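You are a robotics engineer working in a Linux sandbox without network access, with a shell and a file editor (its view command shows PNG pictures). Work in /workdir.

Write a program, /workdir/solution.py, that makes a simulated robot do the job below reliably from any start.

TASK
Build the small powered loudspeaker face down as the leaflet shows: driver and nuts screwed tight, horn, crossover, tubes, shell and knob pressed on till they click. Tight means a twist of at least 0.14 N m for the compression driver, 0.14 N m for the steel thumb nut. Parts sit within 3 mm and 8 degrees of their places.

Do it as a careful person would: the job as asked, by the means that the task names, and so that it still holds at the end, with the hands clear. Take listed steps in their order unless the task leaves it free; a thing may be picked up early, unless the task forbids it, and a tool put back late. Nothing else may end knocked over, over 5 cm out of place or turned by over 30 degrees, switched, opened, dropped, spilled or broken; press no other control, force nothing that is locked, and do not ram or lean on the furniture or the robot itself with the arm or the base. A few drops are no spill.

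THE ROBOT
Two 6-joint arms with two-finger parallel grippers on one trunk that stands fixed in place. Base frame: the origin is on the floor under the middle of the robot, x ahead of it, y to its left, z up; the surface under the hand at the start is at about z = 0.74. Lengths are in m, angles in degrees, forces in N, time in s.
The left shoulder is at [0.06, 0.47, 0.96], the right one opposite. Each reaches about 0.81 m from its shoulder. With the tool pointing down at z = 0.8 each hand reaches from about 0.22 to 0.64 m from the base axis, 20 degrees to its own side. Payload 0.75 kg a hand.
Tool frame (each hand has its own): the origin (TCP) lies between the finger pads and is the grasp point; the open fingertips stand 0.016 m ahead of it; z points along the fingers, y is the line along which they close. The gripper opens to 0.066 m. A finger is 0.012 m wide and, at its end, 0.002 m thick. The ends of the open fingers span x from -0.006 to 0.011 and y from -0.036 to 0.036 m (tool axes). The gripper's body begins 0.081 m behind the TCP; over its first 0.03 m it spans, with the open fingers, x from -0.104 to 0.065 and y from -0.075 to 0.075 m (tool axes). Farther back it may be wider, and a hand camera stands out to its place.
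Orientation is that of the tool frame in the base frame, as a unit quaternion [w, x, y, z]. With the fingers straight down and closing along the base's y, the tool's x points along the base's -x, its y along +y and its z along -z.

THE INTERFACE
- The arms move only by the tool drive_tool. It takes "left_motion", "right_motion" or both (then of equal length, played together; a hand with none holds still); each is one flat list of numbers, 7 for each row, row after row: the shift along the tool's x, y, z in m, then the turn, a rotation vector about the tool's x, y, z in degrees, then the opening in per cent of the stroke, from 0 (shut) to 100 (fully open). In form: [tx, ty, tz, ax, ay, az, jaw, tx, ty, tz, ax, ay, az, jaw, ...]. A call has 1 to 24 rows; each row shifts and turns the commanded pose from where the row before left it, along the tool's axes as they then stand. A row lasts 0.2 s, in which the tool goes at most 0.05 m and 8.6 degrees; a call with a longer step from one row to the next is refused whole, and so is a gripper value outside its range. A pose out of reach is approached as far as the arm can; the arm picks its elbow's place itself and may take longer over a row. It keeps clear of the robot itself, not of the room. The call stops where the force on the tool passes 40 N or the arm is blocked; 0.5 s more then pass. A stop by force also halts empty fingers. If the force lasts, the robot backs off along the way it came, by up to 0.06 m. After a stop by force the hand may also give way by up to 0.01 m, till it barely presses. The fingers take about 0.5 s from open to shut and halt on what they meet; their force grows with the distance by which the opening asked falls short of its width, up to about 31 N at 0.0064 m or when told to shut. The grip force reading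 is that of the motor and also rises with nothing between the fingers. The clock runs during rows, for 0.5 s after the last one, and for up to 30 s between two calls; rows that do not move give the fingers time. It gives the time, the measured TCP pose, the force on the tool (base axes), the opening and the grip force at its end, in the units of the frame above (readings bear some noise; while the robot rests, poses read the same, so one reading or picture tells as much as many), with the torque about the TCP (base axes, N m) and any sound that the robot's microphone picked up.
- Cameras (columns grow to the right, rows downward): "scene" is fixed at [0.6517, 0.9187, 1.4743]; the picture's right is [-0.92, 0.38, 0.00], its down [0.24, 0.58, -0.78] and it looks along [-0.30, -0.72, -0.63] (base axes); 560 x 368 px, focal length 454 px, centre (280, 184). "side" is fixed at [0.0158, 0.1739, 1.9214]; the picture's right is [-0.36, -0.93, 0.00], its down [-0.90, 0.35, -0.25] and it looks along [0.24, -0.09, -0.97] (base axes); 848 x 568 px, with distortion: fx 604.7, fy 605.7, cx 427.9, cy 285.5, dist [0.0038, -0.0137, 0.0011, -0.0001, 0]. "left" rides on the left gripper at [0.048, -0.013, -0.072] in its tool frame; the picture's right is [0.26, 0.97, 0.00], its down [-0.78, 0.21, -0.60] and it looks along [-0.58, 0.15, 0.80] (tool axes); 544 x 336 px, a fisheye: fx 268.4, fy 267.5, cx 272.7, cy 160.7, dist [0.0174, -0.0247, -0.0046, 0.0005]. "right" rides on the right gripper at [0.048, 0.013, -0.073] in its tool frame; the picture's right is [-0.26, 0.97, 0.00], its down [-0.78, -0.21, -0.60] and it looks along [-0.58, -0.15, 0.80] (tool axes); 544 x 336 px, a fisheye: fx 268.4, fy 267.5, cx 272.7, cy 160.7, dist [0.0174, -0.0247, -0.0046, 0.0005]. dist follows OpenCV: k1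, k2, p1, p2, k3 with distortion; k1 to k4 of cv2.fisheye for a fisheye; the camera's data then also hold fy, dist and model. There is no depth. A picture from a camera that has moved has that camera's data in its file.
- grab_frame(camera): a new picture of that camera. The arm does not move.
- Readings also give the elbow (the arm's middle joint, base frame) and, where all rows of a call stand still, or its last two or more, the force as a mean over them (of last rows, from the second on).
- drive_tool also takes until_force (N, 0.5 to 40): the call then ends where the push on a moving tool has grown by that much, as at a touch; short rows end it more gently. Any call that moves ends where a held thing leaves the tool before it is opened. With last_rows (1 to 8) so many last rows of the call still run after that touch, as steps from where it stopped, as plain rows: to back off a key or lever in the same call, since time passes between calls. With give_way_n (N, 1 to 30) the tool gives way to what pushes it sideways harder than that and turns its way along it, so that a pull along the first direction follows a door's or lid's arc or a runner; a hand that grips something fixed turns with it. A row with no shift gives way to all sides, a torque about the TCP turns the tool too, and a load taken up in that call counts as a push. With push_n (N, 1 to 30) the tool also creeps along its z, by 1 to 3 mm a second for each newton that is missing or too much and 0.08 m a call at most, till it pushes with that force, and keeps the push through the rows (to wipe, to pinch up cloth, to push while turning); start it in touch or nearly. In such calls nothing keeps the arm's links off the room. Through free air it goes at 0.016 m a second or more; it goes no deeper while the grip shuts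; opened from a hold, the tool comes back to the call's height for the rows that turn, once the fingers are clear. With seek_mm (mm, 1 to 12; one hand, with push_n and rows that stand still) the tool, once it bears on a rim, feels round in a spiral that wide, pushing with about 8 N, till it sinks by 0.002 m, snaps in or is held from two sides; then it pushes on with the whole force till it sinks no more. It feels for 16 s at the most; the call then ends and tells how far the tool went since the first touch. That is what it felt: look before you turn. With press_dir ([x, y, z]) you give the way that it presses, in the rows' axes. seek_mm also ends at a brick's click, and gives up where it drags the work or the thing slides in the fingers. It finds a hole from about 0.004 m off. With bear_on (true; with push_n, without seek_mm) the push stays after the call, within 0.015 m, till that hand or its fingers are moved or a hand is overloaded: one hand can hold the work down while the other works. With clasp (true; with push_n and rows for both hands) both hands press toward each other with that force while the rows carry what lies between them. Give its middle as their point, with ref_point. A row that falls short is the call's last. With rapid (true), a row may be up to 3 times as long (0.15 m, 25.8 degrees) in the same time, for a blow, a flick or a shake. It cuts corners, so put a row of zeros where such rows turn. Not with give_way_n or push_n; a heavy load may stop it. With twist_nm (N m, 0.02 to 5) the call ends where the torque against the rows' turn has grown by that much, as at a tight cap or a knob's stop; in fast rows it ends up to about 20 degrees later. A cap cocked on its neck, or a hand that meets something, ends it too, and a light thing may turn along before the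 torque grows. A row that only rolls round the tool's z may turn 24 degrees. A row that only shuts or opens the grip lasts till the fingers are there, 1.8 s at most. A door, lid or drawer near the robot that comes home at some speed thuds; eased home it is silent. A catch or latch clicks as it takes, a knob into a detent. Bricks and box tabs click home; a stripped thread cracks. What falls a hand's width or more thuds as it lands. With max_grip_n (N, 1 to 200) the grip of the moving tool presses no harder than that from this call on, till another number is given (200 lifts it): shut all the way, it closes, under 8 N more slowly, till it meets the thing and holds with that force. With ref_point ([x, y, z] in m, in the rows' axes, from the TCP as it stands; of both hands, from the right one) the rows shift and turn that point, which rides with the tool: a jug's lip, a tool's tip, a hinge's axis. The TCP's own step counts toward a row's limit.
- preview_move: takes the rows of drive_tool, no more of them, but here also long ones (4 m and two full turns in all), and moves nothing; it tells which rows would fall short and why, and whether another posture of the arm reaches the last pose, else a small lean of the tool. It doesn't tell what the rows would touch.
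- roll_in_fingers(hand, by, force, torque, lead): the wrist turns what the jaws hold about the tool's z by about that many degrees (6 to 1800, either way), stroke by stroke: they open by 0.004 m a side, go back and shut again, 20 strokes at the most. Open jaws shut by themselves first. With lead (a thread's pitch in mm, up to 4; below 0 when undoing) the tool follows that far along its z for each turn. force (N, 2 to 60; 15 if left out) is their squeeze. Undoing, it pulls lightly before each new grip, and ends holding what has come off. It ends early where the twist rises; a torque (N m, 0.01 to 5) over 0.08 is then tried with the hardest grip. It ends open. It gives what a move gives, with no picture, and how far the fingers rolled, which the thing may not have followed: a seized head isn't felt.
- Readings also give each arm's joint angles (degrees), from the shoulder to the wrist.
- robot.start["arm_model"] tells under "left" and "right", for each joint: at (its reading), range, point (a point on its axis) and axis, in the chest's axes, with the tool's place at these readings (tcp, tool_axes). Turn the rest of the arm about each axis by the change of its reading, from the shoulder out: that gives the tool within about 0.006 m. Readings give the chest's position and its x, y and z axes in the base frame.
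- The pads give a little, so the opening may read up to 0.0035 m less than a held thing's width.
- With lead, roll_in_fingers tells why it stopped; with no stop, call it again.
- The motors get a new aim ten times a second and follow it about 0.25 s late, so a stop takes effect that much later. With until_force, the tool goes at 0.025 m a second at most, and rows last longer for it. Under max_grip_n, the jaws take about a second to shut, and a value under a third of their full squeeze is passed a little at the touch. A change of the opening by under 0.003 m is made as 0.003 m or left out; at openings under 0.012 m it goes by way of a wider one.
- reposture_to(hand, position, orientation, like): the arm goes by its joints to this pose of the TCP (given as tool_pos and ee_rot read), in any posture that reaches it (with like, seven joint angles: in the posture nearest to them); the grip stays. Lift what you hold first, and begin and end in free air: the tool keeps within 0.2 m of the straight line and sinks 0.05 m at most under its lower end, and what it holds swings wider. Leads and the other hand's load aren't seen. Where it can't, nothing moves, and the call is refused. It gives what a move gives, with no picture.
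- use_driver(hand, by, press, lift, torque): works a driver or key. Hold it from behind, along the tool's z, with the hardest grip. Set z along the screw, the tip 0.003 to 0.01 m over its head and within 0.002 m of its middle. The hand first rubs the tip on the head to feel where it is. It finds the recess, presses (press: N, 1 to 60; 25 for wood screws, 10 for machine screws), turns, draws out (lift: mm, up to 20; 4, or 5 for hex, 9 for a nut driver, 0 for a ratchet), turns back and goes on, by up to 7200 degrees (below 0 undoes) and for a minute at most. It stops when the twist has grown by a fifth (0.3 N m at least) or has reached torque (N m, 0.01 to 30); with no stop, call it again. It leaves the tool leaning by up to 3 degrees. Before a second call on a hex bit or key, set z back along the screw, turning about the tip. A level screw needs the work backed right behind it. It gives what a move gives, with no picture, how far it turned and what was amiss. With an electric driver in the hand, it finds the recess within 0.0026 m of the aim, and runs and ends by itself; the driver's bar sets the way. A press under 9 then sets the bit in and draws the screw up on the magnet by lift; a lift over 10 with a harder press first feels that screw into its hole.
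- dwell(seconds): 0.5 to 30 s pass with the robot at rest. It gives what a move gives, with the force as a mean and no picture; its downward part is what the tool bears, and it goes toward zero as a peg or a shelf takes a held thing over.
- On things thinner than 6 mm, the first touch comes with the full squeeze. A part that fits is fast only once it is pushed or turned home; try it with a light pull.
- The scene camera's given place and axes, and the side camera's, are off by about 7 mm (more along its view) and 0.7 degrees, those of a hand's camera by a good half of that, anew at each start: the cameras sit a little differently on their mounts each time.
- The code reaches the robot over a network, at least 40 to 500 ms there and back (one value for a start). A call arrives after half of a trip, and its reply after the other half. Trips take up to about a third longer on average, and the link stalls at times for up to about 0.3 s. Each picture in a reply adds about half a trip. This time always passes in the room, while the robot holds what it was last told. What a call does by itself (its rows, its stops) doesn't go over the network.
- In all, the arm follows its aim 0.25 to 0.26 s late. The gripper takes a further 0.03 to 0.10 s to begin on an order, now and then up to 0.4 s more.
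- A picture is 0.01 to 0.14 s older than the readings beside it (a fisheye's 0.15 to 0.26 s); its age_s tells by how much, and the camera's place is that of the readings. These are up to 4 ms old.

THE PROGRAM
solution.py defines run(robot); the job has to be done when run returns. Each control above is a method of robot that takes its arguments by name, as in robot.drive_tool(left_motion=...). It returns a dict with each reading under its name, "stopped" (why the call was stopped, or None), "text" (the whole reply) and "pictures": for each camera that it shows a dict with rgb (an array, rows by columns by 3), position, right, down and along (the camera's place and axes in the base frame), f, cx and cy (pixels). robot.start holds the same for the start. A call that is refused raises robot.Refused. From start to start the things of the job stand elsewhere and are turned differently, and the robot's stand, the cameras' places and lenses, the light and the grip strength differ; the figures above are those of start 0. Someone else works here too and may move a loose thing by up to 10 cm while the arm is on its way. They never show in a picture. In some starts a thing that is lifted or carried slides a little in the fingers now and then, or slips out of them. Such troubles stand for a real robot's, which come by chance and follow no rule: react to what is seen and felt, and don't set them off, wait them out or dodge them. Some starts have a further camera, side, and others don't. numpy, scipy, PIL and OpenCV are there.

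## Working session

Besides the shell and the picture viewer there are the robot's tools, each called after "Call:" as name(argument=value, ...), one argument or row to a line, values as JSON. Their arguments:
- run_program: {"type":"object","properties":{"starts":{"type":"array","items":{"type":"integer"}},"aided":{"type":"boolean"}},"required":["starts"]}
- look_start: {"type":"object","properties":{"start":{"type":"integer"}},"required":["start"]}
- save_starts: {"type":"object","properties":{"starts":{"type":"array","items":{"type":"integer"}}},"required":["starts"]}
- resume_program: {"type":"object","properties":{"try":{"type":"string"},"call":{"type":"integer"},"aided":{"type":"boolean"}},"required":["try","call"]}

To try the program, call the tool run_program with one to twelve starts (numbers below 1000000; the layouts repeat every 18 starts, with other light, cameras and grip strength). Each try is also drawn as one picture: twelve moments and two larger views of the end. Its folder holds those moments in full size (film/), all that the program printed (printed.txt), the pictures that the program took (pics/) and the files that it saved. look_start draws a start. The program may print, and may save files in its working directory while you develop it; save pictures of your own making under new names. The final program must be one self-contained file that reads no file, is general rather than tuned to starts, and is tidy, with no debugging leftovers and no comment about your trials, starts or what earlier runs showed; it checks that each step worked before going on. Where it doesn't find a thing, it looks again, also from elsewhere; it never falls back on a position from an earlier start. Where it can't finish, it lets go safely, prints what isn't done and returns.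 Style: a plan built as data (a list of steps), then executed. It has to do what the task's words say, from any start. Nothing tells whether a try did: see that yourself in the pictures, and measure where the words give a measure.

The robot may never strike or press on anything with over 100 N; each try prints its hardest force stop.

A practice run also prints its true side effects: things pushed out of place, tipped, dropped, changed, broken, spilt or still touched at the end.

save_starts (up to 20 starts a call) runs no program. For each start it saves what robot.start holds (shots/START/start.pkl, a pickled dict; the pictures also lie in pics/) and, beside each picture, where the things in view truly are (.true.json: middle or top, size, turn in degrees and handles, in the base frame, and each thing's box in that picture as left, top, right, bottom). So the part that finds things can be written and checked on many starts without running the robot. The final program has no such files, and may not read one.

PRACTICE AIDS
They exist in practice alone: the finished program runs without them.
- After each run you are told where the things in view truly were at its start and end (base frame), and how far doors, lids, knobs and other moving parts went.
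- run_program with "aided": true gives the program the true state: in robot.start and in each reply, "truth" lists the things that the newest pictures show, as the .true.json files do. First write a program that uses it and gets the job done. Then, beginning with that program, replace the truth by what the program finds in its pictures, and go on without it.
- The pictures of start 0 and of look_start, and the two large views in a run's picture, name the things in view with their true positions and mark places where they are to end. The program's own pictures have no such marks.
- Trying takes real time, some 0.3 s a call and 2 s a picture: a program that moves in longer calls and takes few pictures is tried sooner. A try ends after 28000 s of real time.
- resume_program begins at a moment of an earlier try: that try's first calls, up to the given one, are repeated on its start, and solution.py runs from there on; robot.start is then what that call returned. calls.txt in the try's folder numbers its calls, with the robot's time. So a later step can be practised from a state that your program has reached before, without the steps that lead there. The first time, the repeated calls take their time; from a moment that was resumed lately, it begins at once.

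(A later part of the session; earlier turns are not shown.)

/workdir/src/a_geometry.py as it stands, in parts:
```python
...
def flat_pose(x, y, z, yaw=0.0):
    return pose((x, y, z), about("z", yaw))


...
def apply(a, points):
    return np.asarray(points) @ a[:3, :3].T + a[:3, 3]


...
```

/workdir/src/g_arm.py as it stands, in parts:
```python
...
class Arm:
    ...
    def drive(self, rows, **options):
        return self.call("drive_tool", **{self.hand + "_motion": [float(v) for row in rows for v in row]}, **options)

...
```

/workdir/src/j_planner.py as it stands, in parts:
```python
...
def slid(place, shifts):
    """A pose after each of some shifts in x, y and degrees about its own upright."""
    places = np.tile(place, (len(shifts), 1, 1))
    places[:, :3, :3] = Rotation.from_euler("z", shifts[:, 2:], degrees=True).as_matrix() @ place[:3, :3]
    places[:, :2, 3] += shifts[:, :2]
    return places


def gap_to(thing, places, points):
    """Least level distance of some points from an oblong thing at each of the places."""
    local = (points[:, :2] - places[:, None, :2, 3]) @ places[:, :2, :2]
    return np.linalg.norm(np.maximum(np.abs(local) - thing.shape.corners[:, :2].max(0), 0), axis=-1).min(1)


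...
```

```bash
cd /workdir && sed -n 150,460p runs/024_start107/log.txt | cut -c1-230 | grep -v "^  #[0-9]* t=.*drive_tool {'\(left\|right\)_motion': [0-9]*} .*g=[-0-9.]*  *$" | sed 's/drive_tool //; s/_motion//' | head -190
```

```text
  #81 t=196.3 {'right': 1, 'max_grip_n': 200} pos=[0.4857, -0.4941, 0.7785] F=[0.7, -0.1, 0.4] M=[0.01, 0.01, 0.02] w=0.0416 g=0.1  
  #83 look right 0.2s ampl:0.77/171[3,3,1,1d] horn:0.83/442[4,2,1,1d] cros:0.65/186[3,1,0,1d] woof:0.75/19[2,5,-0,1d]
carry Leg(right tube tilt 2 from (372.2,-76.0,753.3) yaw 166.9 tilt 90.0 to (341.2,-518.8,753.3) yaw 60.0 tilt 90.0 cost 0.3 last=False)
  #85 look right 0.3s baff:0.86/155[-1,5,-0,0d] ampl:0.86/16[3,3,1,1d] woof:0.80/216[2,5,-0,1d] tube:0.89/93[0,2,0] driv:0.72/87[2,2,-0] cros:0.38/51[3,1,0,1d] tube:0.63/8[1,3,0] nut:0.75/28[-1,2,0] nut:0.81/36[-0,3,0] knob:0.69/2
  #87 look right 0.4s baff:0.46/92[-1,5,-0,0d] tube:0.85/116[0,2,0] woof:0.75/135[2,5,-0,1d] driv:0.74/88[2,2,-0] cros:0.19/14[3,1,0,1d] nut:0.69/42[-1,3,0] nut:0.84/38[-1,3,0] knob:0.79/20[2,4,0]
  #90 t=212.2 {'right': 1, 'max_grip_n': 200} pos=[0.3596, -0.0775, 0.761] F=[0.2, 0.9, -0.1] M=[0.02, 0.01, 0.01] w=0.0259 g=29.0  
  #92 look right 0.3s tube:0.88/171[-0,2,0 tilt 90/90] baff:0.60/109[-1,5,-0,0d] woof:0.74/106[2,5,-0,1d] driv:0.76/89[2,2,-0] cros:0.70/31[3,1,0,1d] nut:0.69/42[-1,3,0] nut:0.84/38[-0,3,0]
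lay right (341.2,-518.8,753.3) yaw 60.0 tilt 90.0
  #94 look right 0.1s tube:0.84/174[4,1,-0 tilt 90/90] ampl:0.81/74[3,3,1,1d] cros:0.68/141[3,1,0,1d] horn:0.81/54[4,2,1,1d]
  #96 t=223.6 {'right': 4, 'push_n': 2, 'press_dir': [-0.06, 0.0, 1.0]} pos=[0.3586, -0.4815, 0.7627] F=[-0.9, 0.3, -0.2] M=[0.01, 0.0, 0.0] w=0.0259 g=28.9  
let_go: held vs anchor [-0.8  0.   0.  -0.3 -0.5  0. ]
  #97 t=224.9 {'right': 1, 'max_grip_n': 200} pos=[0.3579, -0.4819, 0.7618] F=[-1.7, 0.0, 1.3] M=[-0.01, -0.02, -0.01] w=0.0389 g=0.0  
  #99 look right 0.2s ampl:0.83/127[4,3,1,1d] cros:0.69/159[3,1,0,1d] horn:0.89/58[4,2,1,1d] tube:0.91/91[4,1,0] woof:0.53/31[2,5,-0,1d]
carry Leg(left nut tilt 0 from (398.6,47.1,740.0) yaw -0.0 tilt 0.0 to (340.0,270.0,740.0) yaw -90.0 tilt 0.0 cost 0.1 last=False)
  #102 look left 0.2s baff:0.86/1062[-1,5,-0,0d] shel:0.99/18[-5,7,0,0d] nut:0.57/32[-1,3,0] nut:0.71/27[-3,3,0] knob:0.59/8[2,4,0]
  #104 look left 0.2s baff:0.80/1185[-1,5,-0,0d] nut:0.56/48[-1,3,0]
  #106 t=243.1 {'left': 1, 'max_grip_n': 200} pos=[0.3988, 0.0391, 0.7664] F=[1.5, -0.5, 6.4] M=[0.03, 0.08, 0.03] w=0.0186 g=28.9  
  #108 look left 0.2s nut:0.69/63[-1,4,0 tilt 0/0] baff:0.83/564[-1,5,-0,0d] shel:0.15/8[-5,7,0,0d]
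lay left (340.0,270.0,740.0) yaw -90.0 tilt 0.0
  #110 look left 0.1s nut:0.80/62[-3,4,1 tilt 0/1] baff:0.74/189[-1,5,-0,0d] nut:0.84/9[-2,3,0] nut:0.80/12[-1,3,0]
  #112 t=254.9 {'left': 4, 'push_n': 2, 'press_dir': [0.03, -0.02, 1.0]} pos=[0.3413, 0.2611, 0.767] F=[0.3, -1.2, 0.6] M=[0.04, 0.06, -0.01] w=0.0186 g=28.6  
let_go: held vs anchor [0.  0.  1.2 0.3 0.1 0.1]
  #113 t=256.1 {'left': 1, 'max_grip_n': 200} pos=[0.3413, 0.2613, 0.7659] F=[-0.7, -0.1, 0.0] M=[0.01, 0.05, -0.01] w=0.0316 g=0.1  
  #115 look left 0.2s baff:0.75/321[-1,5,-0,0d] nut:0.46/47[-3,4,0] nut:0.78/32[-2,3,-0] nut:0.80/21[-1,2,0] nut:0.77/21[-1,3,0]
carry Leg(left nut tilt 8 from (357.5,-8.2,740.0) yaw 0.0 tilt 0.0 to (385.0,315.0,740.0) yaw 90.0 tilt 0.0 cost 0.3 last=False)
  #117 look left 0.2s baff:0.80/540[-1,5,-0,0d] ampl:0.78/74[4,3,1,1d] woof:0.81/206[2,5,-0,1d] nut:0.74/39[-1,3,0] tube:0.88/19[1,4,0]
  #119 look left 0.2s baff:0.71/339[-1,5,-0,0d] woof:0.78/176[2,5,-0,1d] ampl:0.70/46[4,3,1,1d] nut:0.89/15[-1,2,0] nut:0.73/54[-0,3,0] tube:0.93/21[1,3,0]
  #121 t=269.7 {'left': 1, 'max_grip_n': 200} pos=[0.3563, -0.0167, 0.7692] F=[-1.4, 3.3, 0.3] M=[-0.03, 0.01, -0.02] w=0.0186 g=28.6  
  #123 look left 0.3s nut:0.73/63[-1,4,-0 tilt 0/0] baff:0.71/432[-1,5,-0,0d] woof:0.79/127[2,5,-0,1d] ampl:0.74/12[4,3,1,1d] nut:0.84/8[-1,3,0] driv:0.13/9[2,3,-0]
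lay left (385.0,315.0,740.0) yaw 90.0 tilt 0.0
  #124 t=275.7 {'left': 24} pos=[0.3798, 0.0936, 0.7989] F=[-0.1, 0.6, -0.4] M=[0.0, -0.01, 0.03] w=0.0 g=22.7 STOP stopped in row 9 (left hand): the held thing left the tool; the commanded pose is now the measur
TROUBLE woofer the nut slipped out of the fingers
release 
  #125 t=276.8 {'left': 1, 'max_grip_n': 200} pos=[0.3807, 0.0932, 0.7991] F=[0.7, -0.5, 0.0] M=[0.03, 0.02, -0.01] w=0.013 g=0.0  
take_stock _
  #130 look left 0.2s baff:0.85/978[-1,5,-0,0d] shel:0.91/42[-5,7,0,0d] tube:0.71/27[1,4,0] nut:0.77/14[-1,2,0] nut:0.87/20[-2,3,-0]
  #132 look left 0.1s baff:0.75/412[-1,5,-0,0d] shel:0.91/25[-4,7,0,0d] woof:0.62/14[2,5,-0,1d] nut:0.64/26[-2,3,0]
  #134 look left 0.2s baff:0.78/955[-1,5,-0,0d] shel:0.91/20[-5,7,0,0d] woof:0.72/124[2,5,-0,1d] nut:0.77/12[-2,3,0] nut:0.87/12[-1,3,0]
  candidate nut 0.86 0.8 (347.7,161.7,762.0) yaw 0.0 tilt 180.0
  candidate nut 0.83 0.52 (332.3,171.8,750.5) yaw -33.2 tilt 90.0
  candidate nut 0.92 0.61 (346.8,160.3,740.0) yaw 0.0 tilt 0.0
found nut (347.7,161.7,762.0) yaw 0.0 tilt 180.0
  #136 look left 0.2s baff:0.86/991[-1,5,-0,0d] shel:0.80/55[-4,7,0,0d] nut:0.91/20[-2,3,0] nut:0.79/17[-2,3,0 tilt 180/180] nut:0.70/27[-3,3,0] nut:0.87/26[-1,3,0]
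  #138 look left 0.2s shel:0.93/36[-4,7,0,0d] baff:0.80/791[-1,5,-0,0d] nut:0.72/29[-2,3,0] nut:0.78/28[-2,3,0 tilt 180/180] nut:0.87/35[-3,3,0] nut:0.93/6[-1,3,0]
  rests nut [  2.  -5. -10.  -7.  -8. -13. -11.  -1.  -6.  -5. -12.  -5.  -4.  -5.  -3.  -3.  24.  24.]
  #140 look left 0.2s shel:0.79/239[-4,7,0,0d] baff:0.70/732[-1,4,-0,0d]
  #142 look left 0.1s shel:0.73/240[-5,7,0,0d] baff:0.83/332[-1,5,-0,0d] nut:0.81/22[-3,4,-0]
  #145 look right 0.2s baff:0.73/1110[-1,5,-0,0d] shel:0.97/22[-5,7,0,0d] ampl:0.80/69[4,3,1,1d] woof:0.81/138[2,5,-0,1d] tube:0.86/38[1,4,0] nut:0.64/17[-2,3,0 tilt 180/180]
  #147 look right 0.2s baff:0.79/1137[-1,5,-0,0d] shel:0.79/114[-5,7,0,0d] woof:0.81/150[2,5,-0,1d] nut:0.94/7[-3,3,0]
restation woofer
carry Leg(right nut tilt 0 from (311.4,-2.4,740.0) yaw -0.0 tilt 0.0 to (415.0,-285.0,740.0) yaw 165.0 tilt 0.0 cost 0.0 last=False)
  #149 look right 0.2s baff:0.82/547[-1,5,-0,0d] shel:0.86/26[-5,7,0,0d] nut:0.77/29[-1,2,0] nut:0.82/24[-2,3,0 tilt 180/180] nut:0.86/26[-2,3,0] nut:0.76/21[-3,4,-0]
  #151 look right 0.2s baff:0.76/462[-1,5,-0,0d] nut:0.77/39[-1,2,0] nut:0.86/30[-2,3,0 tilt 180/180] nut:0.92/32[-2,3,0] nut:0.81/21[-3,4,-0]
  #153 t=335.9 {'right': 1, 'max_grip_n': 200} pos=[0.3132, -0.0056, 0.7639] F=[-0.8, -3.0, 2.8] M=[0.0, -0.04, 0.0] w=0.0186 g=29.2  
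  #155 look right 0.2s nut:0.78/64[-0,2,-0 tilt 0/0] baff:0.79/488[-1,5,-0,0d] nut:0.87/30[-2,3,0 tilt 180/180] nut:0.90/32[-2,3,0] nut:0.80/21[-3,4,-0]
lay right (415.0,-285.0,740.0) yaw 165.0 tilt 0.0
  #157 look right 0.1s nut:0.84/64[3,3,1 tilt 0/0] baff:0.77/59[-1,5,-0,0d] cros:0.70/271[3,1,0,1d] tube:0.66/128[1,4,0] driv:0.78/88[2,2,-0] knob:0.69/46[2,4,0]
  #159 t=347.2 {'right': 4, 'push_n': 2, 'press_dir': [-0.01, -0.02, 1.0]} pos=[0.4102, -0.2884, 0.764] F=[-0.1, -0.2, 3.2] M=[-0.03, 0.09, 0.01] w=0.0186 g=28.7  
let_go: held vs anchor [ 0.   0.   0.7  0.  -0.3  0.1]
  #160 t=348.3 {'right': 1, 'max_grip_n': 200} pos=[0.4094, -0.2889, 0.7631] F=[-1.0, -0.6, 0.4] M=[0.02, 0.01, 0.03] w=0.0316 g=0.0  
  #162 look right 0.1s baff:0.79/81[-1,5,-0,0d] cros:0.69/269[3,1,0,1d] driv:0.78/111[2,2,-0] tube:0.67/128[1,4,0] nut:0.76/38[2,3,0] knob:0.60/46[2,4,0]
carry Leg(left nut tilt 0 from (347.8,161.6,762.0) yaw 127.9 tilt 180.0 to (355.0,330.0,762.0) yaw 0.0 tilt 180.0 cost 0.1 last=False)
  #167 look left 0.0s nut:0.77/31[-2,3,0 tilt 180/180] nut:0.71/40[-2,3,0] nut:0.79/37[-3,4,-0]
  #169 look left 0.0s nut:0.81/49[-2,3,0 tilt 180/180] nut:0.76/56[-2,3,0] nut:0.73/26[-3,3,-0]
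  #171 t=377.9 {'left': 1, 'max_grip_n': 200} pos=[0.3447, 0.1555, 0.7625] F=[-0.5, 0.3, 2.6] M=[0.02, -0.07, 0.02] w=0.0192 g=28.7  
  #173 look left 0.1s nut:0.81/53[-2,3,0 tilt 180/179] nut:0.90/17[-2,3,0] nut:0.82/47[-3,3,-0]
lay left (355.0,330.0,762.0) yaw 0.0 tilt 180.0
  #176 look left 0.1s nut:0.73/62[-4,3,0 tilt 180/180] shel:0.99/34[-5,7,0,0d] baff:0.60/59[-1,5,-0,0d]
  #178 t=395.1 {'left': 4, 'push_n': 2, 'press_dir': [-0.0, 0.03, 1.0]} pos=[0.359, 0.3268, 0.7624] F=[0.2, 0.3, 0.4] M=[0.03, 0.04, 0.0] w=0.0192 g=28.8  
let_go: held vs anchor [ 0.   0.  -0.5 -0.4  0.2  0.1]
  #179 t=396.4 {'left': 1, 'max_grip_n': 200} pos=[0.3596, 0.3264, 0.762] F=[-0.8, 1.3, -0.4] M=[0.0, -0.03, 0.03] w=0.0321 g=0.0  
  #181 look left 0.1s shel:0.99/51 baff:0.77/50 nut:0.74/48
drag Leg(left baffle tilt 0 from (560.1,140.2,739.9) yaw -105.7 tilt 0.0 to (380.1,5.2,739.9) yaw -85.7 tilt 0.0 cost 0.0 last=True)
  #184 look left 0.1s baff:0.79/771 nut:0.74/29
  #186 look left 0.2s baff:0.83/771 nut:0.81/40 tube:0.60/7
  #188 t=412.8 {'left': 1, 'max_grip_n': 200} pos=[0.482, 0.1736, 0.7782] F=[0.1, 1.2, 1.5] M=[-0.19, 0.02, -0.04] w=0.0049 g=29.2  
  #190 t=423.0 {'left': 18} pos=[0.2949, 0.0129, 0.779] F=[0.8, 3.6, -1.0] M=[-0.04, -0.05, 0.06] w=0.0049 g=28.9  heard: thud
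let_go: held vs anchor [0.  0.  0.1 0.  0.  0.7]
  #191 t=424.2 {'left': 1, 'max_grip_n': 200} pos=[0.2886, 0.0096, 0.7792] F=[-0.7, 1.7, 0.7] M=[0.03, 0.04, 0.07] w=0.0178 g=0.1  
  #193 look left 0.3s baff:0.78/821 cros:0.76/50 driv:0.79/72 tube:0.97/13
CHECKPOINT 193 woofer
fit woofer
carry Leg(right woofer tilt 32 from (628.9,-148.8,739.8) yaw 85.0 tilt 0.0 to (380.7,77.5,759.8) yaw -174.8 tilt 0.1 cost 5.4 last=True)
  #197 look right 0.2s baff:0.76/453 woof:0.82/462 ampl:0.69/60 tube:0.61/67 knob:0.73/28
  #199 look right 0.2s baff:0.81/319 woof:0.81/530 ampl:0.76/23 tube:0.56/14 knob:0.72/45
  #201 t=446.2 {'right': 1, 'max_grip_n': 200} pos=[0.6222, -0.1542, 0.7854] F=[-3.1, -2.6, 0.3] M=[0.15, -0.07, 0.1] w=0.0535 g=29.4  
  #203 look right 0.2s woof:0.77/620 baff:0.76/296 ampl:0.79/6 knob:0.76/35
seat right woofer (-68.0,0.0,20.0) yaw -90.0 tilt 0.0
  #207 look right 0.5s woof:0.78/494 baff:0.78/246 nut:0.03/24 nut:0.81/25
  #209 look right 0.3s woof:0.77/494 baff:0.82/275 nut:0.03/28 nut:0.77/25 nut:0.43/21
  #211 look right 0.3s woof:0.78/494 baff:0.80/252 nut:0.01/28 nut:0.78/25 nut:0.61/22
  aligned? [-1.4 -1.3 22.4 -0.4  0.1 -0.1]
  #213 look right 0.3s woof:0.78/494 baff:0.84/223 nut:0.02/27 nut:0.76/25 nut:0.66/22
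  #215 look right 0.3s woof:0.79/494 baff:0.82/334 nut:0.01/28 nut:0.70/25 nut:0.51/22
  aligned? [ 0.3  2.3 17.8  0.2 -0.  -0. ]
  #217 look right 0.3s woof:0.77/494 baff:0.84/222 nut:0.05/26 nut:0.78/25 nut:0.66/22
  #219 look right 0.3s woof:0.78/493 baff:0.81/325 nut:0.01/28 nut:0.77/25 nut:0.59/17
  aligned? [ 1.9  0.7 17.6  0.1 -0.   0.3]
  #221 look right 0.3s woof:0.77/494 baff:0.84/225 nut:0.05/26 nut:0.79/25 nut:0.62/22
  #223 look right 0.3s woof:0.79/493 baff:0.81/332 nut:0.01/28 nut:0.74/25 nut:0.59/18
  aligned? [ 1.3  1.3 17.4  0.3 -0.2  0.1]
  #226 look right 0.4s woof:0.78/492 baff:0.78/324 nut:0.01/36 nut:0.70/25 nut:0.66/17
  entered? [ 0.9  0.9  6.2 -0.1  0.1 -0. ]
let_go: held vs anchor [-2.1 -1.5  1.7 -0.1 -0.3 -0.3]
  #231 t=500.9 {'right': 1, 'max_grip_n': 200} pos=[0.3821, 0.0746, 0.8177] F=[0.0, -1.6, -0.8] M=[-0.01, 0.02, 0.03] w=0.0656 g=0.1  
  #233 look right 0.3s baff:0.81/458 woof:0.83/448 nut:0.01/27 nut:0.82/25 nut:0.65/18
  inspect 0.83 [-0.9 -0.9 -0.7 -0.1 -0.  -0. ]
CHECKPOINT 233 first woofer nut
fit first woofer nut
carry Leg(left nut tilt 0 from (320.6,170.9,740.0) yaw 0.0 tilt 0.0 to (326.2,124.2,764.0) yaw -39.8 tilt 0.1 cost 1.1 last=True)
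  #237 look left 0.4s baff:0.79/1302 woof:0.85/311 nut:0.06/33 driv:0.68/35 tube:0.78/20
TROUBLE first woofer nut the nut is not where it was
release 
take_stock _
  #241 look left 0.2s baff:0.62/329 woof:0.79/208 shel:0.85/57 nut:0.05/18 nut:0.74/19
  #243 look left 0.2s baff:0.72/320 woof:0.87/255 shel:0.96/33 nut:0.04/20 nut:0.77/17
  #245 look left 0.4s baff:0.78/841 woof:0.81/170 shel:0.96/28 nut:0.60/18 nut:0.88/27 nut:0.92/24
  #247 look left 0.4s baff:0.64/597 woof:0.84/252 shel:0.77/62 driv:0.75/29 tube:0.85/7 nut:0.27/12
  #249 look left 0.2s baff:0.81/588 woof:0.82/260 shel:0.92/29 tube:0.63/20 nut:0.18/12
  #252 look right 0.3s baff:0.73/534 woof:0.77/121 ampl:0.83/18 cros:0.84/85 driv:0.75/51
  #254 look right 0.3s baff:0.80/925 woof:0.82/82 ampl:0.84/97 cros:0.79/130 driv:0.72/86
fit first woofer nut
unblock nut first woofer nut
restation first woofer nut nut
carry Leg(right driver tilt 0 from (322.0,-238.9,739.6) yaw -0.0 tilt 0.0 to (595.0,-480.0,740.0) yaw 75.0 tilt 0.0 cost 0.0 last=False)
  #256 look right 0.2s baff:0.54/222 ampl:0.84/141 driv:0.87/120 cros:0.84/210 tube:0.91/19 horn:0.80/107 nut:0.78/30
  #258 look right 0.2s ampl:0.87/157 driv:0.84/160 cros:0.82/197 horn:0.82/67 tube:0.66/33 nut:0.76/38
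  #262 t=590.9 {'right': 1, 'max_grip_n': 200} pos=[0.3218, -0.2449, 0.7649] F=[0.9, 0.9, 0.4] M=[0.02, -0.03, -0.03] w=0.051 g=29.3  
  #264 look right 0.2s driv:0.70/207 ampl:0.87/116 cros:0.83/195 tube:0.72/13 horn:0.84/65 tube:0.63/20 nut:0.78/38
lay right (595.0,-480.0,740.0) yaw 75.0 tilt 0.0
  #267 look right 0.2s driv:0.72/208 ampl:0.73/149 horn:0.69/137
  #269 t=604.7 {'right': 4, 'push_n': 2, 'press_dir': [-0.03, -0.02, 1.0]} pos=[0.5918, -0.4791, 0.7671] F=[-1.5, 0.1, 1.9] M=[-0.01, -0.05, 0.02] w=0.0505 g=27.9  
let_go: held vs anchor [ 0.   0.  -0.8  0.1 -0.1  0.2]
  #270 t=606.0 {'right': 1, 'max_grip_n': 200} pos=[0.5917, -0.4795, 0.7663] F=[-1.5, -1.1, -0.1] M=[0.02, -0.01, 0.0] w=0.0637 g=0.1  
  #272 look right 0.2s ampl:0.66/192 horn:0.64/144 driv:0.78/124
carry Leg(right tube tilt 10 from (418.5,-220.7,753.2) yaw 44.5 tilt 90.0 to (620.8,-219.4,753.3) yaw 160.0 tilt 90.0 cost 1.0 last=False)
  #274 look right 0.2s baff:0.75/410 ampl:0.81/270 tube:0.95/70 knob:0.74/12
  #276 look right 0.2s baff:0.73/336 ampl:0.78/171 tube:0.96/121
  #278 t=619.6 {'right': 1, 'max_grip_n': 200} pos=[0.4499, -0.1951, 0.7617] F=[0.2, 0.0, 4.0] M=[-0.07, 0.13, 0.0] w=0.0259 g=29.0  
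  #280 look right 0.2s tube:0.90/153 baff:0.72/344 ampl:0.76/182
lay right (620.8,-219.4,753.3) yaw 160.0 tilt 90.0
  #283 look right 0.2s tube:0.85/153 baff:0.75/265 ampl:0.59/88 knob:0.77/22
  #285 t=633.4 {'right': 4, 'push_n': 2, 'press_dir': [-0.19, -0.01, 0.98]} pos=[0.5814, -0.2072, 0.7626] F=[-2.7, -0.5, 1.4] M=[0.0, 0.02, -0.02] w=0.0259 g=29.0  
let_go: held vs anchor [-1.6  0.   0.  -0.5  0.6 -0.4]
  #286 t=634.6 {'right': 1, 'max_grip_n': 200} pos=[0.5814, -0.2073, 0.7622] F=[-2.4, -1.7, -0.1] M=[-0.02, 0.01, 0.02] w=0.0389 g=0.0  
  #288 look right 0.2s baff:0.80/498 ampl:0.67/107 tube:0.87/92 knob:0.79/24
drag Leg(right baffle tilt 0 from (386.7,11.1,740.0) yaw -84.9 tilt 0.1 to (398.7,-108.9,740.0) yaw -94.9 tilt 0.1 cost 0.0 last=True)
  #291 look right 0.2s baff:0.66/554 woof:0.76/96 cros:0.72/35
  #293 look right 0.2s baff:0.64/515 woof:0.75/107 cros:0.69/35
  #297 t=658.0 {'right': 1, 'max_grip_n': 200} pos=[0.3034, -0.0146, 0.7773] F=[-0.1, -1.3, 0.4] M=[0.11, 0.08, 0.06] w=0.0049 g=28.8  
let_go: held vs anchor [ 0.  -0.   0.3 -0.1  0.5  1.8]
  #299 t=664.0 {'right': 1, 'max_grip_n': 200} pos=[0.3102, -0.1166, 0.7768] F=[0.3, 1.6, -0.5] M=[0.02, -0.07, 0.07] w=0.0178 g=0.0  
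  #301 look right 0.4s baff:0.68/494 woof:0.61/87 knob:0.84/20
carry Leg(left nut tilt 0 from (325.3,144.4,740.0) yaw -90.0 tilt 0.0 to (347.4,23.6,764.0) yaw -62.6 tilt 0.1 cost 0.1 last=True)
  #305 look left 0.1s baff:0.62/212 woof:0.86/63 nut:0.03/32 nut:0.79/38 nut:0.74/14
  #307 look left 0.1s baff:0.66/208 woof:0.84/18 nut:0.03/49 nut:0.69/39
  #309 t=687.8 {'left': 1, 'max_grip_n': 200} pos=[0.323, 0.1384, 0.7671] F=[0.5, 0.2, 0.5] M=[0.02, -0.01, -0.01] w=0.0 g=22.9  
TROUBLE first woofer nut the fingers did not close on the nut
release 
  #310 t=689.0 {'left': 1, 'max_grip_n': 200} pos=[0.3229, 0.1386, 0.7669] F=[0.5, 0.2, 1.4] M=[0.01, 0.0, -0.07] w=0.013 g=0.0  
take_stock _
  #315 look left 0.2s baff:0.53/324 woof:0.78/66 shel:0.81/55 nut:0.03/17 nut:0.72/22
  #317 look left 0.2s baff:0.70/132 woof:0.78/179 shel:0.94/27 nut:0.03/20
  #319 look left 0.3s baff:0.85/548 woof:0.78/30 shel:0.99/27 nut:0.02/30 nut:0.91/31 nut:0.93/24
struck off nut 0.03
  candidate nut 0.79 0.31 (688.7,330.9,740.0) yaw -0.0 tilt 0.0
  candidate nut 0.76 0.27 (731.9,110.6,740.0) yaw -0.0 tilt 0.0
  candidate nut 0.76 0.31 (739.9,76.1,740.0) yaw -0.0 tilt 0.0
found nut (688.7,330.9,740.0) yaw -0.0 tilt 0.0
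  #321 look left 0.1s shel:0.51/238 nut:0.03/30
  #323 look left 0.1s shel:0.61/145 nut:0.02/37
  rests nut [-55. -63. -62. -63. -61. -49. -50. -60. -59. -59. -60. -62. -54. -43. -59. -63. -61. -55.]
  #323 look left 0.1s shel:0.51/237 nut:0.02/22
  #323 look left 0.1s shel:0.62/144 nut:0.03/22
struck off nut 0.03
  #325 look left 0.2s baff:0.80/462 woof:0.82/112 shel:0.88/78
```

```bash
cd /workdir/dev && cat > /tmp/q.py <<'E'
from harness import *
here=flat_pose(.5601,.1402,.74,-105.7); sh=np.array([[.3801-.5601,.0052-.1402,20.]])
class T: pass
t=T(); t.shape=SHAPES['baffle']
pts=apply(flat_pose(.3206,.1709,.74),SHAPES['nut'].corners)
for s in np.linspace(0,1,21): print(round(s,2),round(1e3*gap_to(t,slid(here,s*sh),pts)[0],1),end=' | ')
E
cp /tmp/q.py q.py && python3 q.py; echo; cd ../runs; for r in 024_start*; do echo "$r carries $(grep -c '^carry' $r/log.txt) aside $(grep '^carry' $r/log.txt | grep -c last=False) nutaside $(grep '^carry Leg([a-z]* nut' $r/log.txt | grep -c last=False) drags $(grep -c '^drag' $r/log.txt) slips: $(grep 'slipped' $r/log.txt | sed 's/.*the \([a-z]*\) slipped.*/\1/' | tr '\n' ' ') thuds $(grep -c thud $r/log.txt) | $(grep TROUBLE $r/log.txt | grep -v 'slipped\|missing' | sed 's/TROUBLE //' | cut -c1-70| tr '\n' ';')"; done
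```

```text
0.0 133.8 | 0.05 127.3 | 0.1 120.5 | 0.15 113.3 | 0.2 105.7 | 0.25 97.8 | 0.3 89.5 | 0.35 80.9 | 0.4 71.9 | 0.45 62.7 | 0.5 53.1 | 0.55 43.2 | 0.6 33.0 | 0.65 22.5 | 0.7 11.7 | 0.75 0.6 | 0.8 0.0 | 0.85 0.0 | 0.9 0.0 | 0.95 7.1 | 1.0 14.2 | 
024_start100 carries 23 aside 9 nutaside 3 drags 1 slips:  thuds 0 | second port tube the tube does not click;
024_start101 carries 21 aside 6 nutaside 1 drags 1 slips:  thuds 0 | second port tube the tube does not click;volume knob the knob does not click;
024_start102 carries 21 aside 6 nutaside 1 drags 5 slips:  thuds 0 | first port tube the tube does not click;second port tube the tube does not click;volume knob the fingers did not close on the baffle;volume knob the fingers did not close on the baffle;volume knob the fingers did not close on the baffle;
024_start103 carries 20 aside 7 nutaside 2 drags 3 slips:  thuds 0 | woofer the woofer is not where it was;
024_start104 carries 23 aside 9 nutaside 3 drags 1 slips:  thuds 0 | woofer the tube is not where it was;second port tube the tube does not click;
024_start105 carries 21 aside 7 nutaside 1 drags 1 slips:  thuds 0 | second woofer nut the fingers did not close on the nut;first port tube the tube does not click;
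024_start106 carries 22 aside 7 nutaside 3 drags 1 slips: nut horn shell  thuds 1 | first port tube the tube does not click;second port tube the tube does not click;
024_start107 carries 29 aside 13 nutaside 6 drags 2 slips: nut nut  thuds 1 | first woofer nut the nut is not where it was;first woofer nut the fingers did not close on the nut;second woofer nut the nut is not where it was;second port tube the tube does not click;
024_start108 carries 23 aside 8 nutaside 2 drags 2 slips: horn driver  thuds 0 | second woofer nut the nut is not where it was;compression driver the hand has no room to turn the driver;second port tube the tube does not click;
024_start109 carries 20 aside 6 nutaside 4 drags 2 slips:  thuds 0 | woofer the nut is not where it was;second port tube the tube does not click;
024_start110 carries 28 aside 12 nutaside 5 drags 2 slips: tube nut horn  thuds 0 | woofer the knob is not where it was;second port tube the tube does not click;
024_start111 carries 21 aside 7 nutaside 1 drags 1 slips:  thuds 0 | first port tube the tube does not click;
```

```bash
cd /workdir/runs; for r in 024_start106 024_start107 024_start108 024_start110; do echo == $r; grep -n -B4 -A40 'slipped' $r/log.txt | grep '^[0-9]*.\(carry\|lay\|seat\|found\|TROUBLE\)\|left the tool' | sed 's/drive_tool //; s/_motion//; s/F=.*STOP//; s/; the commanded.*//' | cut -c1-200; done
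```

```text
== 024_start106
205-lay left (445.0,270.0,740.0) yaw 30.0 tilt 0.0
206-  #127 t=290.9 {'left': 24} pos=[0.3845, 0.173, 0.8106]  stopped in row 6 (left hand): the held thing left the tool
207:TROUBLE woofer the nut slipped out of the fingers
221-found nut (672.2,308.4,740.0) yaw -0.0 tilt 0.0
879-seat right horn (88.0,0.0,20.0) yaw 180.0 tilt 0.0
880-  #693 t=1349.0 {'right': 13} pos=[0.4505, -0.1197, 0.8527]  stopped in row 6 (right hand): the held thing left the tool
881:TROUBLE horn the horn slipped out of the fingers
895-found horn (472.3,-146.8,740.0) yaw 78.4 tilt 0.0
1565-seat left rear shell (0.0,0.0,20.0) yaw 0.0 tilt 0.0
1566-  #1249 t=2467.1 {'left': 24} pos=[0.5771, 0.4807, 0.9487]  stopped in row 6 (left hand): the held thing left the tool
1567:TROUBLE rear shell the shell slipped out of the fingers
1579-found shell (584.1,482.4,740.0) yaw 113.8 tilt 0.0
1581-found nut (618.7,-255.2,750.5) yaw 83.9 tilt 90.0
== 024_start107
200-lay left (385.0,315.0,740.0) yaw 90.0 tilt 0.0
201-  #124 t=275.7 {'left': 24} pos=[0.3798, 0.0936, 0.7989]  stopped in row 9 (left hand): the held thing left the tool
202:TROUBLE woofer the nut slipped out of the fingers
218-found nut (347.7,161.7,762.0) yaw 0.0 tilt 180.0
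234-carry Leg(right nut tilt 0 from (311.4,-2.4,740.0) yaw -0.0 tilt 0.0 to (415.0,-285.0,740.0) yaw 165.0 tilt 0.0 cost 0.0 last=False)
1503-  #1186 t=2428.6 {'left': 5} pos=[0.3555, 0.4373, 0.7819]  stopped in row 5 (left hand): the held thing left the tool
1504:TROUBLE first plate nut the nut slipped out of the fingers
1520-found nut (353.3,451.6,762.0) yaw 0.0 tilt 180.0
== 024_start108
698-lay right (250.0,30.0,740.0) yaw 0.0 tilt 0.0
699-  #531 t=954.2 {'right': 21} pos=[0.2534, 0.0275, 0.8095]  stopped in row 21 (right hand): the held thing left the tool
700:TROUBLE horn the horn slipped out of the fingers
715-found horn (258.1,26.6,740.0) yaw 178.1 tilt 0.0
731-carry Leg(left horn tilt 24 from (258.2,26.4,740.0) yaw 178.1 tilt 0.0 to (550.9,53.3,760.1) yaw -155.9 tilt 0.1 cost 4.0 last=True)
786-  #597 t=1074.0 {'right': 5} pos=[0.2777, -0.223, 0.7945]  stopped in row 5 (right hand): the held thing left the tool
787:TROUBLE compression driver the driver slipped out of the fingers
803-found driver (277.5,-220.9,740.0) yaw -0.0 tilt 0.0
820-carry Leg(right driver tilt 48 from (277.6,-220.9,739.9) yaw -0.0 tilt 0.0 to (551.2,53.2,796.3) yaw 39.2 tilt 0.1 cost 9.6 last=True)
== 024_start110
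162-lay left (320.2,587.9,753.3) yaw -100.0 tilt 90.0
163-  #93 t=191.3 {'left': 24} pos=[0.32, 0.2441, 0.8501]  stopped in row 9 (left hand): the held thing left the tool
164:TROUBLE woofer the tube slipped out of the fingers
179-found tube (314.5,168.6,753.3) yaw 29.4 tilt 90.0
194-carry Leg(left tube tilt 42 from (314.5,168.6,753.3) yaw 29.4 tilt 90.0 to (280.0,285.0,740.0) yaw -75.0 tilt 0.0 cost 5.5 last=False)
476-seat left second woofer nut (-18.0,50.0,24.0) yaw 45.0 tilt 0.0
477-  #348 t=661.4 {'left': 17} pos=[0.3345, 0.3263, 0.8703]  stopped in row 4 (left hand): the held thing left the tool
478:TROUBLE second woofer nut the nut slipped out of the fingers
495-found nut (282.6,336.5,762.0) yaw 90.0 tilt 180.0
511-carry Leg(left nut tilt 0 from (282.6,336.5,762.1) yaw 38.1 tilt 180.0 to (370.0,615.0,762.0) yaw 0.0 tilt 180.0 cost 0.2 last=False)
1046-seat right horn (88.0,0.0,20.0) yaw 180.0 tilt 0.0
1047-  #832 t=1379.9 {'right': 24} pos=[0.3821, -0.1846, 0.8536]  stopped in row 7 (right hand): the held thing left the tool
1048:TROUBLE horn the horn slipped out of the fingers
1062-found horn (381.9,-189.7,740.0) yaw 96.4 tilt 0.0
1078-carry Leg(right horn tilt 0 from (381.9,-189.9,740.1) yaw 96.5 tilt 0.0 to (395.2,-24.7,760.0) yaw 112.2 tilt 0.1 cost 0.2 last=True)
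1088-seat right horn (88.0,-0.0,20.0) yaw 180.0 tilt 0.0
```

```bash
cd /workdir; cat src/g_arm.py
```

```text
# ---------------------------------------------------------------- arms

STROKE = 0.066
SOFTNESS = np.radians([0.17, 0.168, 0.168, 0.6, 0.6, 0.0])
FRICTION = np.radians([0.24, 0.09, 0.06, 0.12, 0.05, 0.2])
LOAD_FRICTION = np.radians([0.0, 0.088, 0.1, 0.1, 0.1, 0.0])
SLACK = np.radians([0.07, 0.07, 0.07, 0.15, 0.15, 0.25])
MOST_ROWS = 24


class Trouble(Exception):
    """A step did not go as it should."""


class Arm:
    """One arm: where it truly is by its readings and their estimated errors, and how to get it somewhere."""

    def __init__(self, robot, belief, hand):
        start = robot.start
        self.robot, self.belief, self.hand = robot, belief, hand
        self.kinematics = Kinematics(start["arm_model"][hand], np.array(start["chest position"]))
        self.mount = inverse(tool_of(start, hand)) @ Picture(start["pictures"][hand]).read
        self.offsets = belief.add(np.radians([0.9, 0.9, 1.2, 2.5, 2.2, 3.2]))
        self.sag = belief.add(np.radians([0.03, 0.06]))
        self.stand = belief.add(spread_of(2.0, (0.25, 0.25, 0.01)))
        self.reach = belief.add(np.array([0.3, 0.3, 1.5]) * MM)
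        self.slack = belief.add(SLACK)
        self.seat = belief.add(spread_of(3.0, 0.3))
        self.side = np.sign(self.kinematics.shoulder[1])
        self.held, self.load, self.width, self.jaw, self.pushing = None, 0.0, 0.0, 100.0, 0.0
        self.picture, self.clicks, self.halted = None, 0, False
        self.q = self.kinematics.solve(tool_of(start, hand))
        self.way = np.zeros(6)
        self.note(start)

    def note(self, reply):
        q = self.kinematics.solve(tool_of(reply, self.hand))
        moved = np.degrees(np.abs(q - self.q)).max()
        keep = np.exp(-moved / 12) * (0.85 if moved > 0.15 else 1.0)
        self.belief.loosen(self.slack, SLACK * np.sqrt(1 - keep ** 2), keep)
        self.q, self.opening, self.reply = q, reply[self.hand + "_grip_width"], reply
        self.torque = self.kinematics.weight(q, self.load)

    def slots(self):
        return [*self.offsets, *self.sag, *self.stand, *self.reach, *self.slack]

    def frames(self, values, torque):
        """Joint errors, and the errors before the shoulder and after the last joint."""
        errors = values[self.offsets] + values[self.slack]
        errors[1:3] += values[self.sag] * torque[1:3]
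        shoulder = self.kinematics.shoulder
        return errors, pose(shoulder) @ nudge(values[self.stand]) @ pose(-shoulder), pose(values[self.reach])

    def pose(self, values=None, q=None):
        errors, before, after = self.frames(self.belief.mean if values is None else values, self.torque)
        return before @ self.kinematics.forward((self.q if q is None else q) + errors) @ after

    def camera_seat(self, values=None):
        step = (self.belief.mean if values is None else values)[self.seat]
        return pose(step[:3]) @ self.mount @ pose(rotation=turn(step[3:]))

    def camera(self, values=None):
        return self.pose(values) @ self.camera_seat(values)

    def joints_for(self, tool):
        """What the joints read when the tool is truly there."""
        torque = self.kinematics.weight(self.kinematics.solve(tool), self.load)
        errors, before, after = self.frames(self.belief.mean, torque)
        return self.kinematics.solve(inverse(before) @ tool @ inverse(after)) - errors

    def lead(self, q, way):
        """How far the command is ahead of joints that move this way."""
        torque = self.kinematics.weight(q, self.load)
        return way * (FRICTION + LOAD_FRICTION * np.abs(torque)) - SOFTNESS * torque

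    def call(self, control, **arguments):
        reply = getattr(self.robot, control)(**arguments)
        self.note(reply)
        self.clicks += any("heard" in line and "snap" in line for line in reply["text"].splitlines())
        if reply["stopped"]:
            self.halted, self.pushing = True, 0.0
        return reply

    def brace(self):
        """A stop makes the measured pose the command; this gives the command its lead again."""
        if self.halted:
            self.halted, self.way, forward = False, np.zeros(6), self.kinematics.forward
            self.drive(split_step(inverse(forward(self.q)) @ forward(self.q + self.lead(self.q, self.way)), self.jaw))

    def hold(self, thing, load=0.0):
        self.held, self.load, self.width = thing, load, self.opening

    def has_lost(self):
        return self.held is not None and self.opening < 0.4 * self.width

    def drive(self, rows, **options):
        return self.call("drive_tool", **{self.hand + "_motion": [float(v) for row in rows for v in row]}, **options)

    def follow(self, path, rest=0, **options):
        """Leads the joint readings along a path, with the command ahead by the joints' sag and friction."""
        self.brace()
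        rows, way, last = [], np.zeros(6), self.q
        command = self.kinematics.forward(self.q + self.lead(self.q, self.way))
        for q in path:
            going = np.abs(q - last) > np.radians(0.06)
            way, last = np.where(going, np.sign(q - last), way), np.where(going, q, last)
            before, command = command, self.kinematics.forward(q + self.lead(q, way))
            rows += split_step(inverse(before) @ command, self.jaw)
        rows += [[0] * 6 + [self.jaw]] * rest
        self.way = way
        for first in range(0, len(rows), MOST_ROWS):
            reply = self.drive(rows[first:first + MOST_ROWS], **options)
            if reply["stopped"]:
                break
        return reply

    def path_to(self, tool, start, stride, degrees=7.0):
        """Joint path on which the wrist goes straight and the tool turns about the vertical as far as it can.

        Where that would twist the forearm round, the hand's joints turn evenly instead.
        """
        kinematics, goal = self.kinematics, self.joints_for(tool)
        a, b = kinematics.forward(start), kinematics.forward(goal)
        change = b[:3, :3] @ a[:3, :3].T
        tilt = rotvec(about("z", -yaw_of(change)) @ change)
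        wrists = [p[:3, 3] - kinematics.hand * p[:3, 2] for p in (a, b)]
        rolled = np.degrees(goal[0] - start[0] - goal[5] + start[5] - goal[3] * np.cos(goal[4])
                            + start[3] * np.cos(start[4]))
        yaw = rolled + wrap(yaw_of(change) - rolled)
        count = int(np.ceil(1.25 * max(norm(b[:3, 3] - a[:3, 3]) / stride,
                                       np.hypot(yaw, np.degrees(norm(tilt))) / degrees, 0.1)))
        path, shares = [], np.arange(1, count + 1) / count
        shares = 0.5 * shares + 0.25 * (1 - np.cos(np.pi * shares))
        for share in shares:
            rotation = about("z", share * yaw) @ turn(share * tilt) @ a[:3, :3]
            wrist = wrists[0] + share * (wrists[1] - wrists[0])
            q = kinematics.solve(pose(wrist + kinematics.hand * rotation[:, 2], rotation))
            expected = start[5] + share * (goal[5] - start[5])
            q[5] = expected + np.radians(wrap(np.degrees(q[5] - expected)))
            path.append(q)
        twists, bends = np.degrees(np.transpose(path)[3:5])
        if np.abs(twists).max() > 82 or bends.min() < 9 or np.abs(np.diff([start, *path], axis=0)).max() > 0.45:
            for q, share in zip(path, shares):
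                q[3:] = start[3:] + share * (goal[3:] - start[3:])
        return path

    def move(self, *tools, stride=0.04, rest=0, **options):
        path = [self.q]
        for tool in tools:
            path += self.path_to(tool, path[-1], stride)
        return self.follow(path[1:], rest, **options)

    def is_wound(self):
        """Whether the forearm has rolled over into the other posture."""
        return abs(self.reply[self.hand + "_joint angles"][4]) > 110

    def unwind(self, tool):
        q = self.kinematics.solve(tool)
        x, y, z, w = Rotation.from_matrix(tool[:3, :3]).as_quat()
        self.call("reposture_to", hand=self.hand, position=tool[:3, 3].tolist(), orientation=[w, x, y, z],
                  like=np.insert(np.degrees(q * self.kinematics.signs), 2, 0).tolist())
        self.halted = True

    def miss(self, tool):
        """Distance and angle from the tool to a pose."""
        step = step_of(inverse(self.pose()) @ tool)
        return norm(step[:3]), float(np.degrees(norm(step[3:])))

    def settle(self, tool, within=0.8 * MM, tries=3):
        for _ in range(tries):
            distance, angle = self.miss(tool)
            if distance < within and angle < 0.7:
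                break
            self.move(tool, stride=0.01, rest=1)

    def aim_jaws(self, opening):
        self.jaw = float(np.clip(100 * opening / STROKE, 0, 100))

    def still(self, rows, **options):
        return self.drive([[0] * 6 + [self.jaw]] * rows, **options)

    def grip(self, opening, force=200):
        self.aim_jaws(opening)
        return self.still(1, max_grip_n=force)

    def roll(self, degrees, pace, rest=0, **options):
        """Turns the last joint alone, by pace degrees a row; gives the reply and how far it went."""
        count, before = min(int(abs(degrees) / pace) + 1, MOST_ROWS - rest), self.q[5]
        rows = [[0] * 5 + [np.clip(degrees / count, -pace, pace), self.jaw]] * count
        reply = self.drive(rows + [[0] * 6 + [self.jaw]] * rest, **options)
        return reply, float(np.degrees(self.q[5] - before))

    def bear_down(self, force):
        """Adds to the downward push by leading the command as far as the soft joints give to that force."""
        self.brace()
        kinematics = self.kinematics
        give = SOFTNESS * (kinematics.weight(self.q, force / 9.81) - kinematics.weight(self.q))
        step = step_of(inverse(kinematics.forward(self.q)) @ kinematics.forward(self.q + give))
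        rows = [[*share * step[:3], *np.degrees(share * step[3:]), self.jaw] for share in (0.4, 0.35, 0.25, 0, 0)]
        self.pushing += force
        return self.drive(rows)

    def ease(self):
        if self.pushing:
            self.bear_down(-self.pushing)

    def press(self, force, rows=4, **options):
        """Creeps straight down till the tool pushes with this force."""
        self.brace()
        here, lower = (self.kinematics.forward(self.joints_for(lifted(self.pose(), -depth))) for depth in (0, 0.01))
        down = unit((inverse(here) @ lower)[:3, 3])
        return self.still(rows, push_n=force, press_dir=down.tolist(), **options)


def split_step(step, jaw):
    """Rows short enough for the robot that make up a step of the tool."""
    spin = rotvec(step[:3, :3])
    count = int(max(norm(step[:3, 3]) / 0.049, np.degrees(norm(spin)) / 8.5)) + 1
    return [[*(turn(-spin * i / count) @ step[:3, 3] / count), *np.degrees(spin / count), jaw] for i in range(count)]
```

```bash
cd /workdir/runs; f(){ sed 's/drive_tool //; s/_motion//; s/; the commanded.*//' | cut -c1-210; }; n=$(grep -n 'fit volume knob' 024_start102/log.txt | head -1 | cut -d: -f1); sed -n "$n,\$p" 024_start102/log.txt | grep -v "^  #[0-9]* t=.*drive_tool {'\(left\|right\)_motion': [0-9]*} .*g=[-0-9.]*  *$" | grep -v ' look ' | f | head -70; grep '^drag' 024_start102/log.txt | f
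```

```text
fit volume knob
unblock knob volume knob
restation volume knob knob
drag Leg(right baffle tilt 16 from (422.8,-101.6,739.9) yaw -83.7 tilt 0.1 to (374.8,-11.6,739.9) yaw -83.7 tilt 0.1 cost 1.9 last=True)
  #1163 t=2066.9 {'right': 1, 'max_grip_n': 200} pos=[0.4176, -0.0825, 0.8745] F=[-4.2, -2.3, 2.4] M=[-0.38, -0.27, -0.65] w=0.0525 g=32.8  
TROUBLE volume knob the fingers did not close on the baffle
release 
  #1164 t=2068.6 {'right': 1, 'max_grip_n': 200} pos=[0.4171, -0.0825, 0.8744] F=[1.0, 1.1, 0.5] M=[-0.03, 0.01, -0.01] w=0.0659 g=0.1  
take_stock _
fit volume knob
unblock knob volume knob
restation volume knob knob
drag Leg(right baffle tilt 24 from (423.1,-101.1,739.9) yaw -83.7 tilt 0.1 to (363.1,-26.1,739.9) yaw -83.7 tilt 0.1 cost 2.6 last=True)
  #1185 t=2131.9 {'right': 1, 'max_grip_n': 200} pos=[0.4206, -0.0807, 0.8763] F=[-2.8, -1.6, 0.2] M=[-0.36, -0.2, -0.61] w=0.0525 g=31.6  
TROUBLE volume knob the fingers did not close on the baffle
release 
  #1186 t=2132.9 {'right': 1, 'max_grip_n': 200} pos=[0.421, -0.0802, 0.8765] F=[-2.5, -1.4, -0.6] M=[-0.05, 0.01, -0.06] w=0.0655 g=0.2  
take_stock _
fit volume knob
unblock knob volume knob
restation volume knob knob
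drag Leg(right baffle tilt 16 from (423.2,-101.5,739.9) yaw -83.5 tilt 0.1 to (375.2,-11.5,739.9) yaw -83.5 tilt 0.1 cost 1.8 last=True)
  #1208 t=2199.5 {'right': 1, 'max_grip_n': 200} pos=[0.4181, -0.0821, 0.8745] F=[-1.7, -1.8, 3.1] M=[-0.39, -0.11, -0.7] w=0.0529 g=33.6  
TROUBLE volume knob the fingers did not close on the baffle
release 
  #1209 t=2200.9 {'right': 1, 'max_grip_n': 200} pos=[0.4178, -0.0821, 0.8745] F=[-0.3, 0.9, -0.8] M=[-0.02, 0.02, -0.02] w=0.0655 g=0.0  
take_stock _
fit volume knob
unblock knob volume knob
restation volume knob knob
drag Leg(right baffle tilt 0 from (423.0,-100.8,739.9) yaw -83.6 tilt 0.1 to (363.0,-25.8,739.9) yaw -83.6 tilt 0.1 cost 1.8 last=True)
  #1230 t=2263.6 {'right': 1, 'max_grip_n': 200} pos=[0.4244, -0.0799, 0.8747] F=[-0.5, -2.0, 2.9] M=[0.06, 0.01, 0.38] w=0.0514 g=32.4  
let_go: held vs anchor [ 0.   0.   0.   0.2 -0.8 -2. ]
  #1232 t=2268.8 {'right': 1, 'max_grip_n': 200} pos=[0.3695, -0.0071, 0.8743] F=[-2.7, -7.3, 0.5] M=[-0.01, -0.05, 0.13] w=0.0581 g=1.5  
take_stock _
struck off baffle 0.16
  candidate baffle 0.83 0.77 (380.1,-39.0,740.0) yaw -103.3 tilt 0.0
  candidate baffle 0.47 0.63 (379.6,-37.7,740.0) yaw 76.6 tilt 0.0
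  candidate baffle 0.47 0.63 (379.7,-37.8,740.0) yaw 76.5 tilt 0.0
  candidate baffle 0.83 0.77 (380.1,-39.0,740.0) yaw -103.3 tilt 0.0
found baffle (380.1,-39.0,740.0) yaw -103.3 tilt 0.0
carry Leg(left knob tilt 24 from (343.3,227.1,739.9) yaw -0.0 tilt 0.0 to (398.2,-79.5,858.8) yaw -88.5 tilt 0.1 cost 4.8 last=True)
  #1256 t=2359.0 {'left': 1, 'max_grip_n': 200} pos=[0.3454, 0.2283, 0.7561] F=[0.7, 0.4, 0.9] M=[0.02, 0.03, 0.0] w=0.0207 g=32.8  
seat left volume knob (36.3,26.3,16.3) yaw 15.0 tilt 0.0
  aligned? [ 0.9 -1.5  9.8 -0.2 -0.1 -0.3]
  aligned? [ 0.4 -1.  10.9 -0.4 -0.2  0.1]
  entered? [ 0.1  0.1  0.6  0.2  0.7 -0.2]
  pushed 8.0 0.0
  pushed 13.0 -0.0
  pushed 17.0 -0.4
  pushed 21.0 -0.5
  pushed 25.0 -0.6
  pushed 28.0 -0.7
  pushed 31.0 -0.7
let_go: held vs anchor [-2.2 -1.7  0.6 -0.2 -0.3  0.2]
  #1282 t=2397.8 {'left': 1, 'max_grip_n': 200} pos=[0.3933, -0.0806, 0.8792] F=[2.5, -5.0, -0.4] M=[-0.04, 0.0, 0.01] w=0.0337 g=0.1  
  inspect 0.83 [ 0.  -0.1  0.8  0.4 -0.3 -0. ]
press_on volume knob
  pushed 8.0 0.0
  pushed 13.0 -0.1
  #1292 t=2417.8 {'right': 5} pos=[0.4009, -0.074, 0.892] F=[0.9, 0.5, 15.7] M=[-0.03, 0.03, -0.02] w=0.0 g=26.0  heard: snap
  pushed 17.0 -0.8
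  #1295 t=2422.5 {'right': 1, 'max_grip_n': 200} pos=[0.4008, -0.0739, 0.9332] F=[0.4, 0.3, -1.7] M=[0.03, 0.02, 0.03] w=0.0659 g=0.0  
CHECKPOINT 1296 end
release 
FINISHED 2405.2 2426.6
drag Leg(left baffle tilt 16 from (492.3,84.3,740.0) yaw -91.8 tilt 0.1 to (420.3,-110.7,740.0) yaw -81.8 tilt 0.1 cost 2.6 last=True)
drag Leg(right baffle tilt 16 from (422.8,-101.6,739.9) yaw -83.7 tilt 0.1 to (374.8,-11.6,739.9) yaw -83.7 tilt 0.1 cost 1.9 last=True)
drag Leg(right baffle tilt 24 from (423.1,-101.1,739.9) yaw -83.7 tilt 0.1 to (363.1,-26.1,739.9) yaw -83.7 tilt 0.1 cost 2.6 last=True)
drag Leg(right baffle tilt 16 from (423.2,-101.5,739.9) yaw -83.5 tilt 0.1 to (375.2,-11.5,739.9) yaw -83.5 tilt 0.1 cost 1.8 last=True)
drag Leg(right baffle tilt 0 from (423.0,-100.8,739.9) yaw -83.6 tilt 0.1 to (363.0,-25.8,739.9) yaw -83.6 tilt 0.1 cost 1.8 last=True)
```

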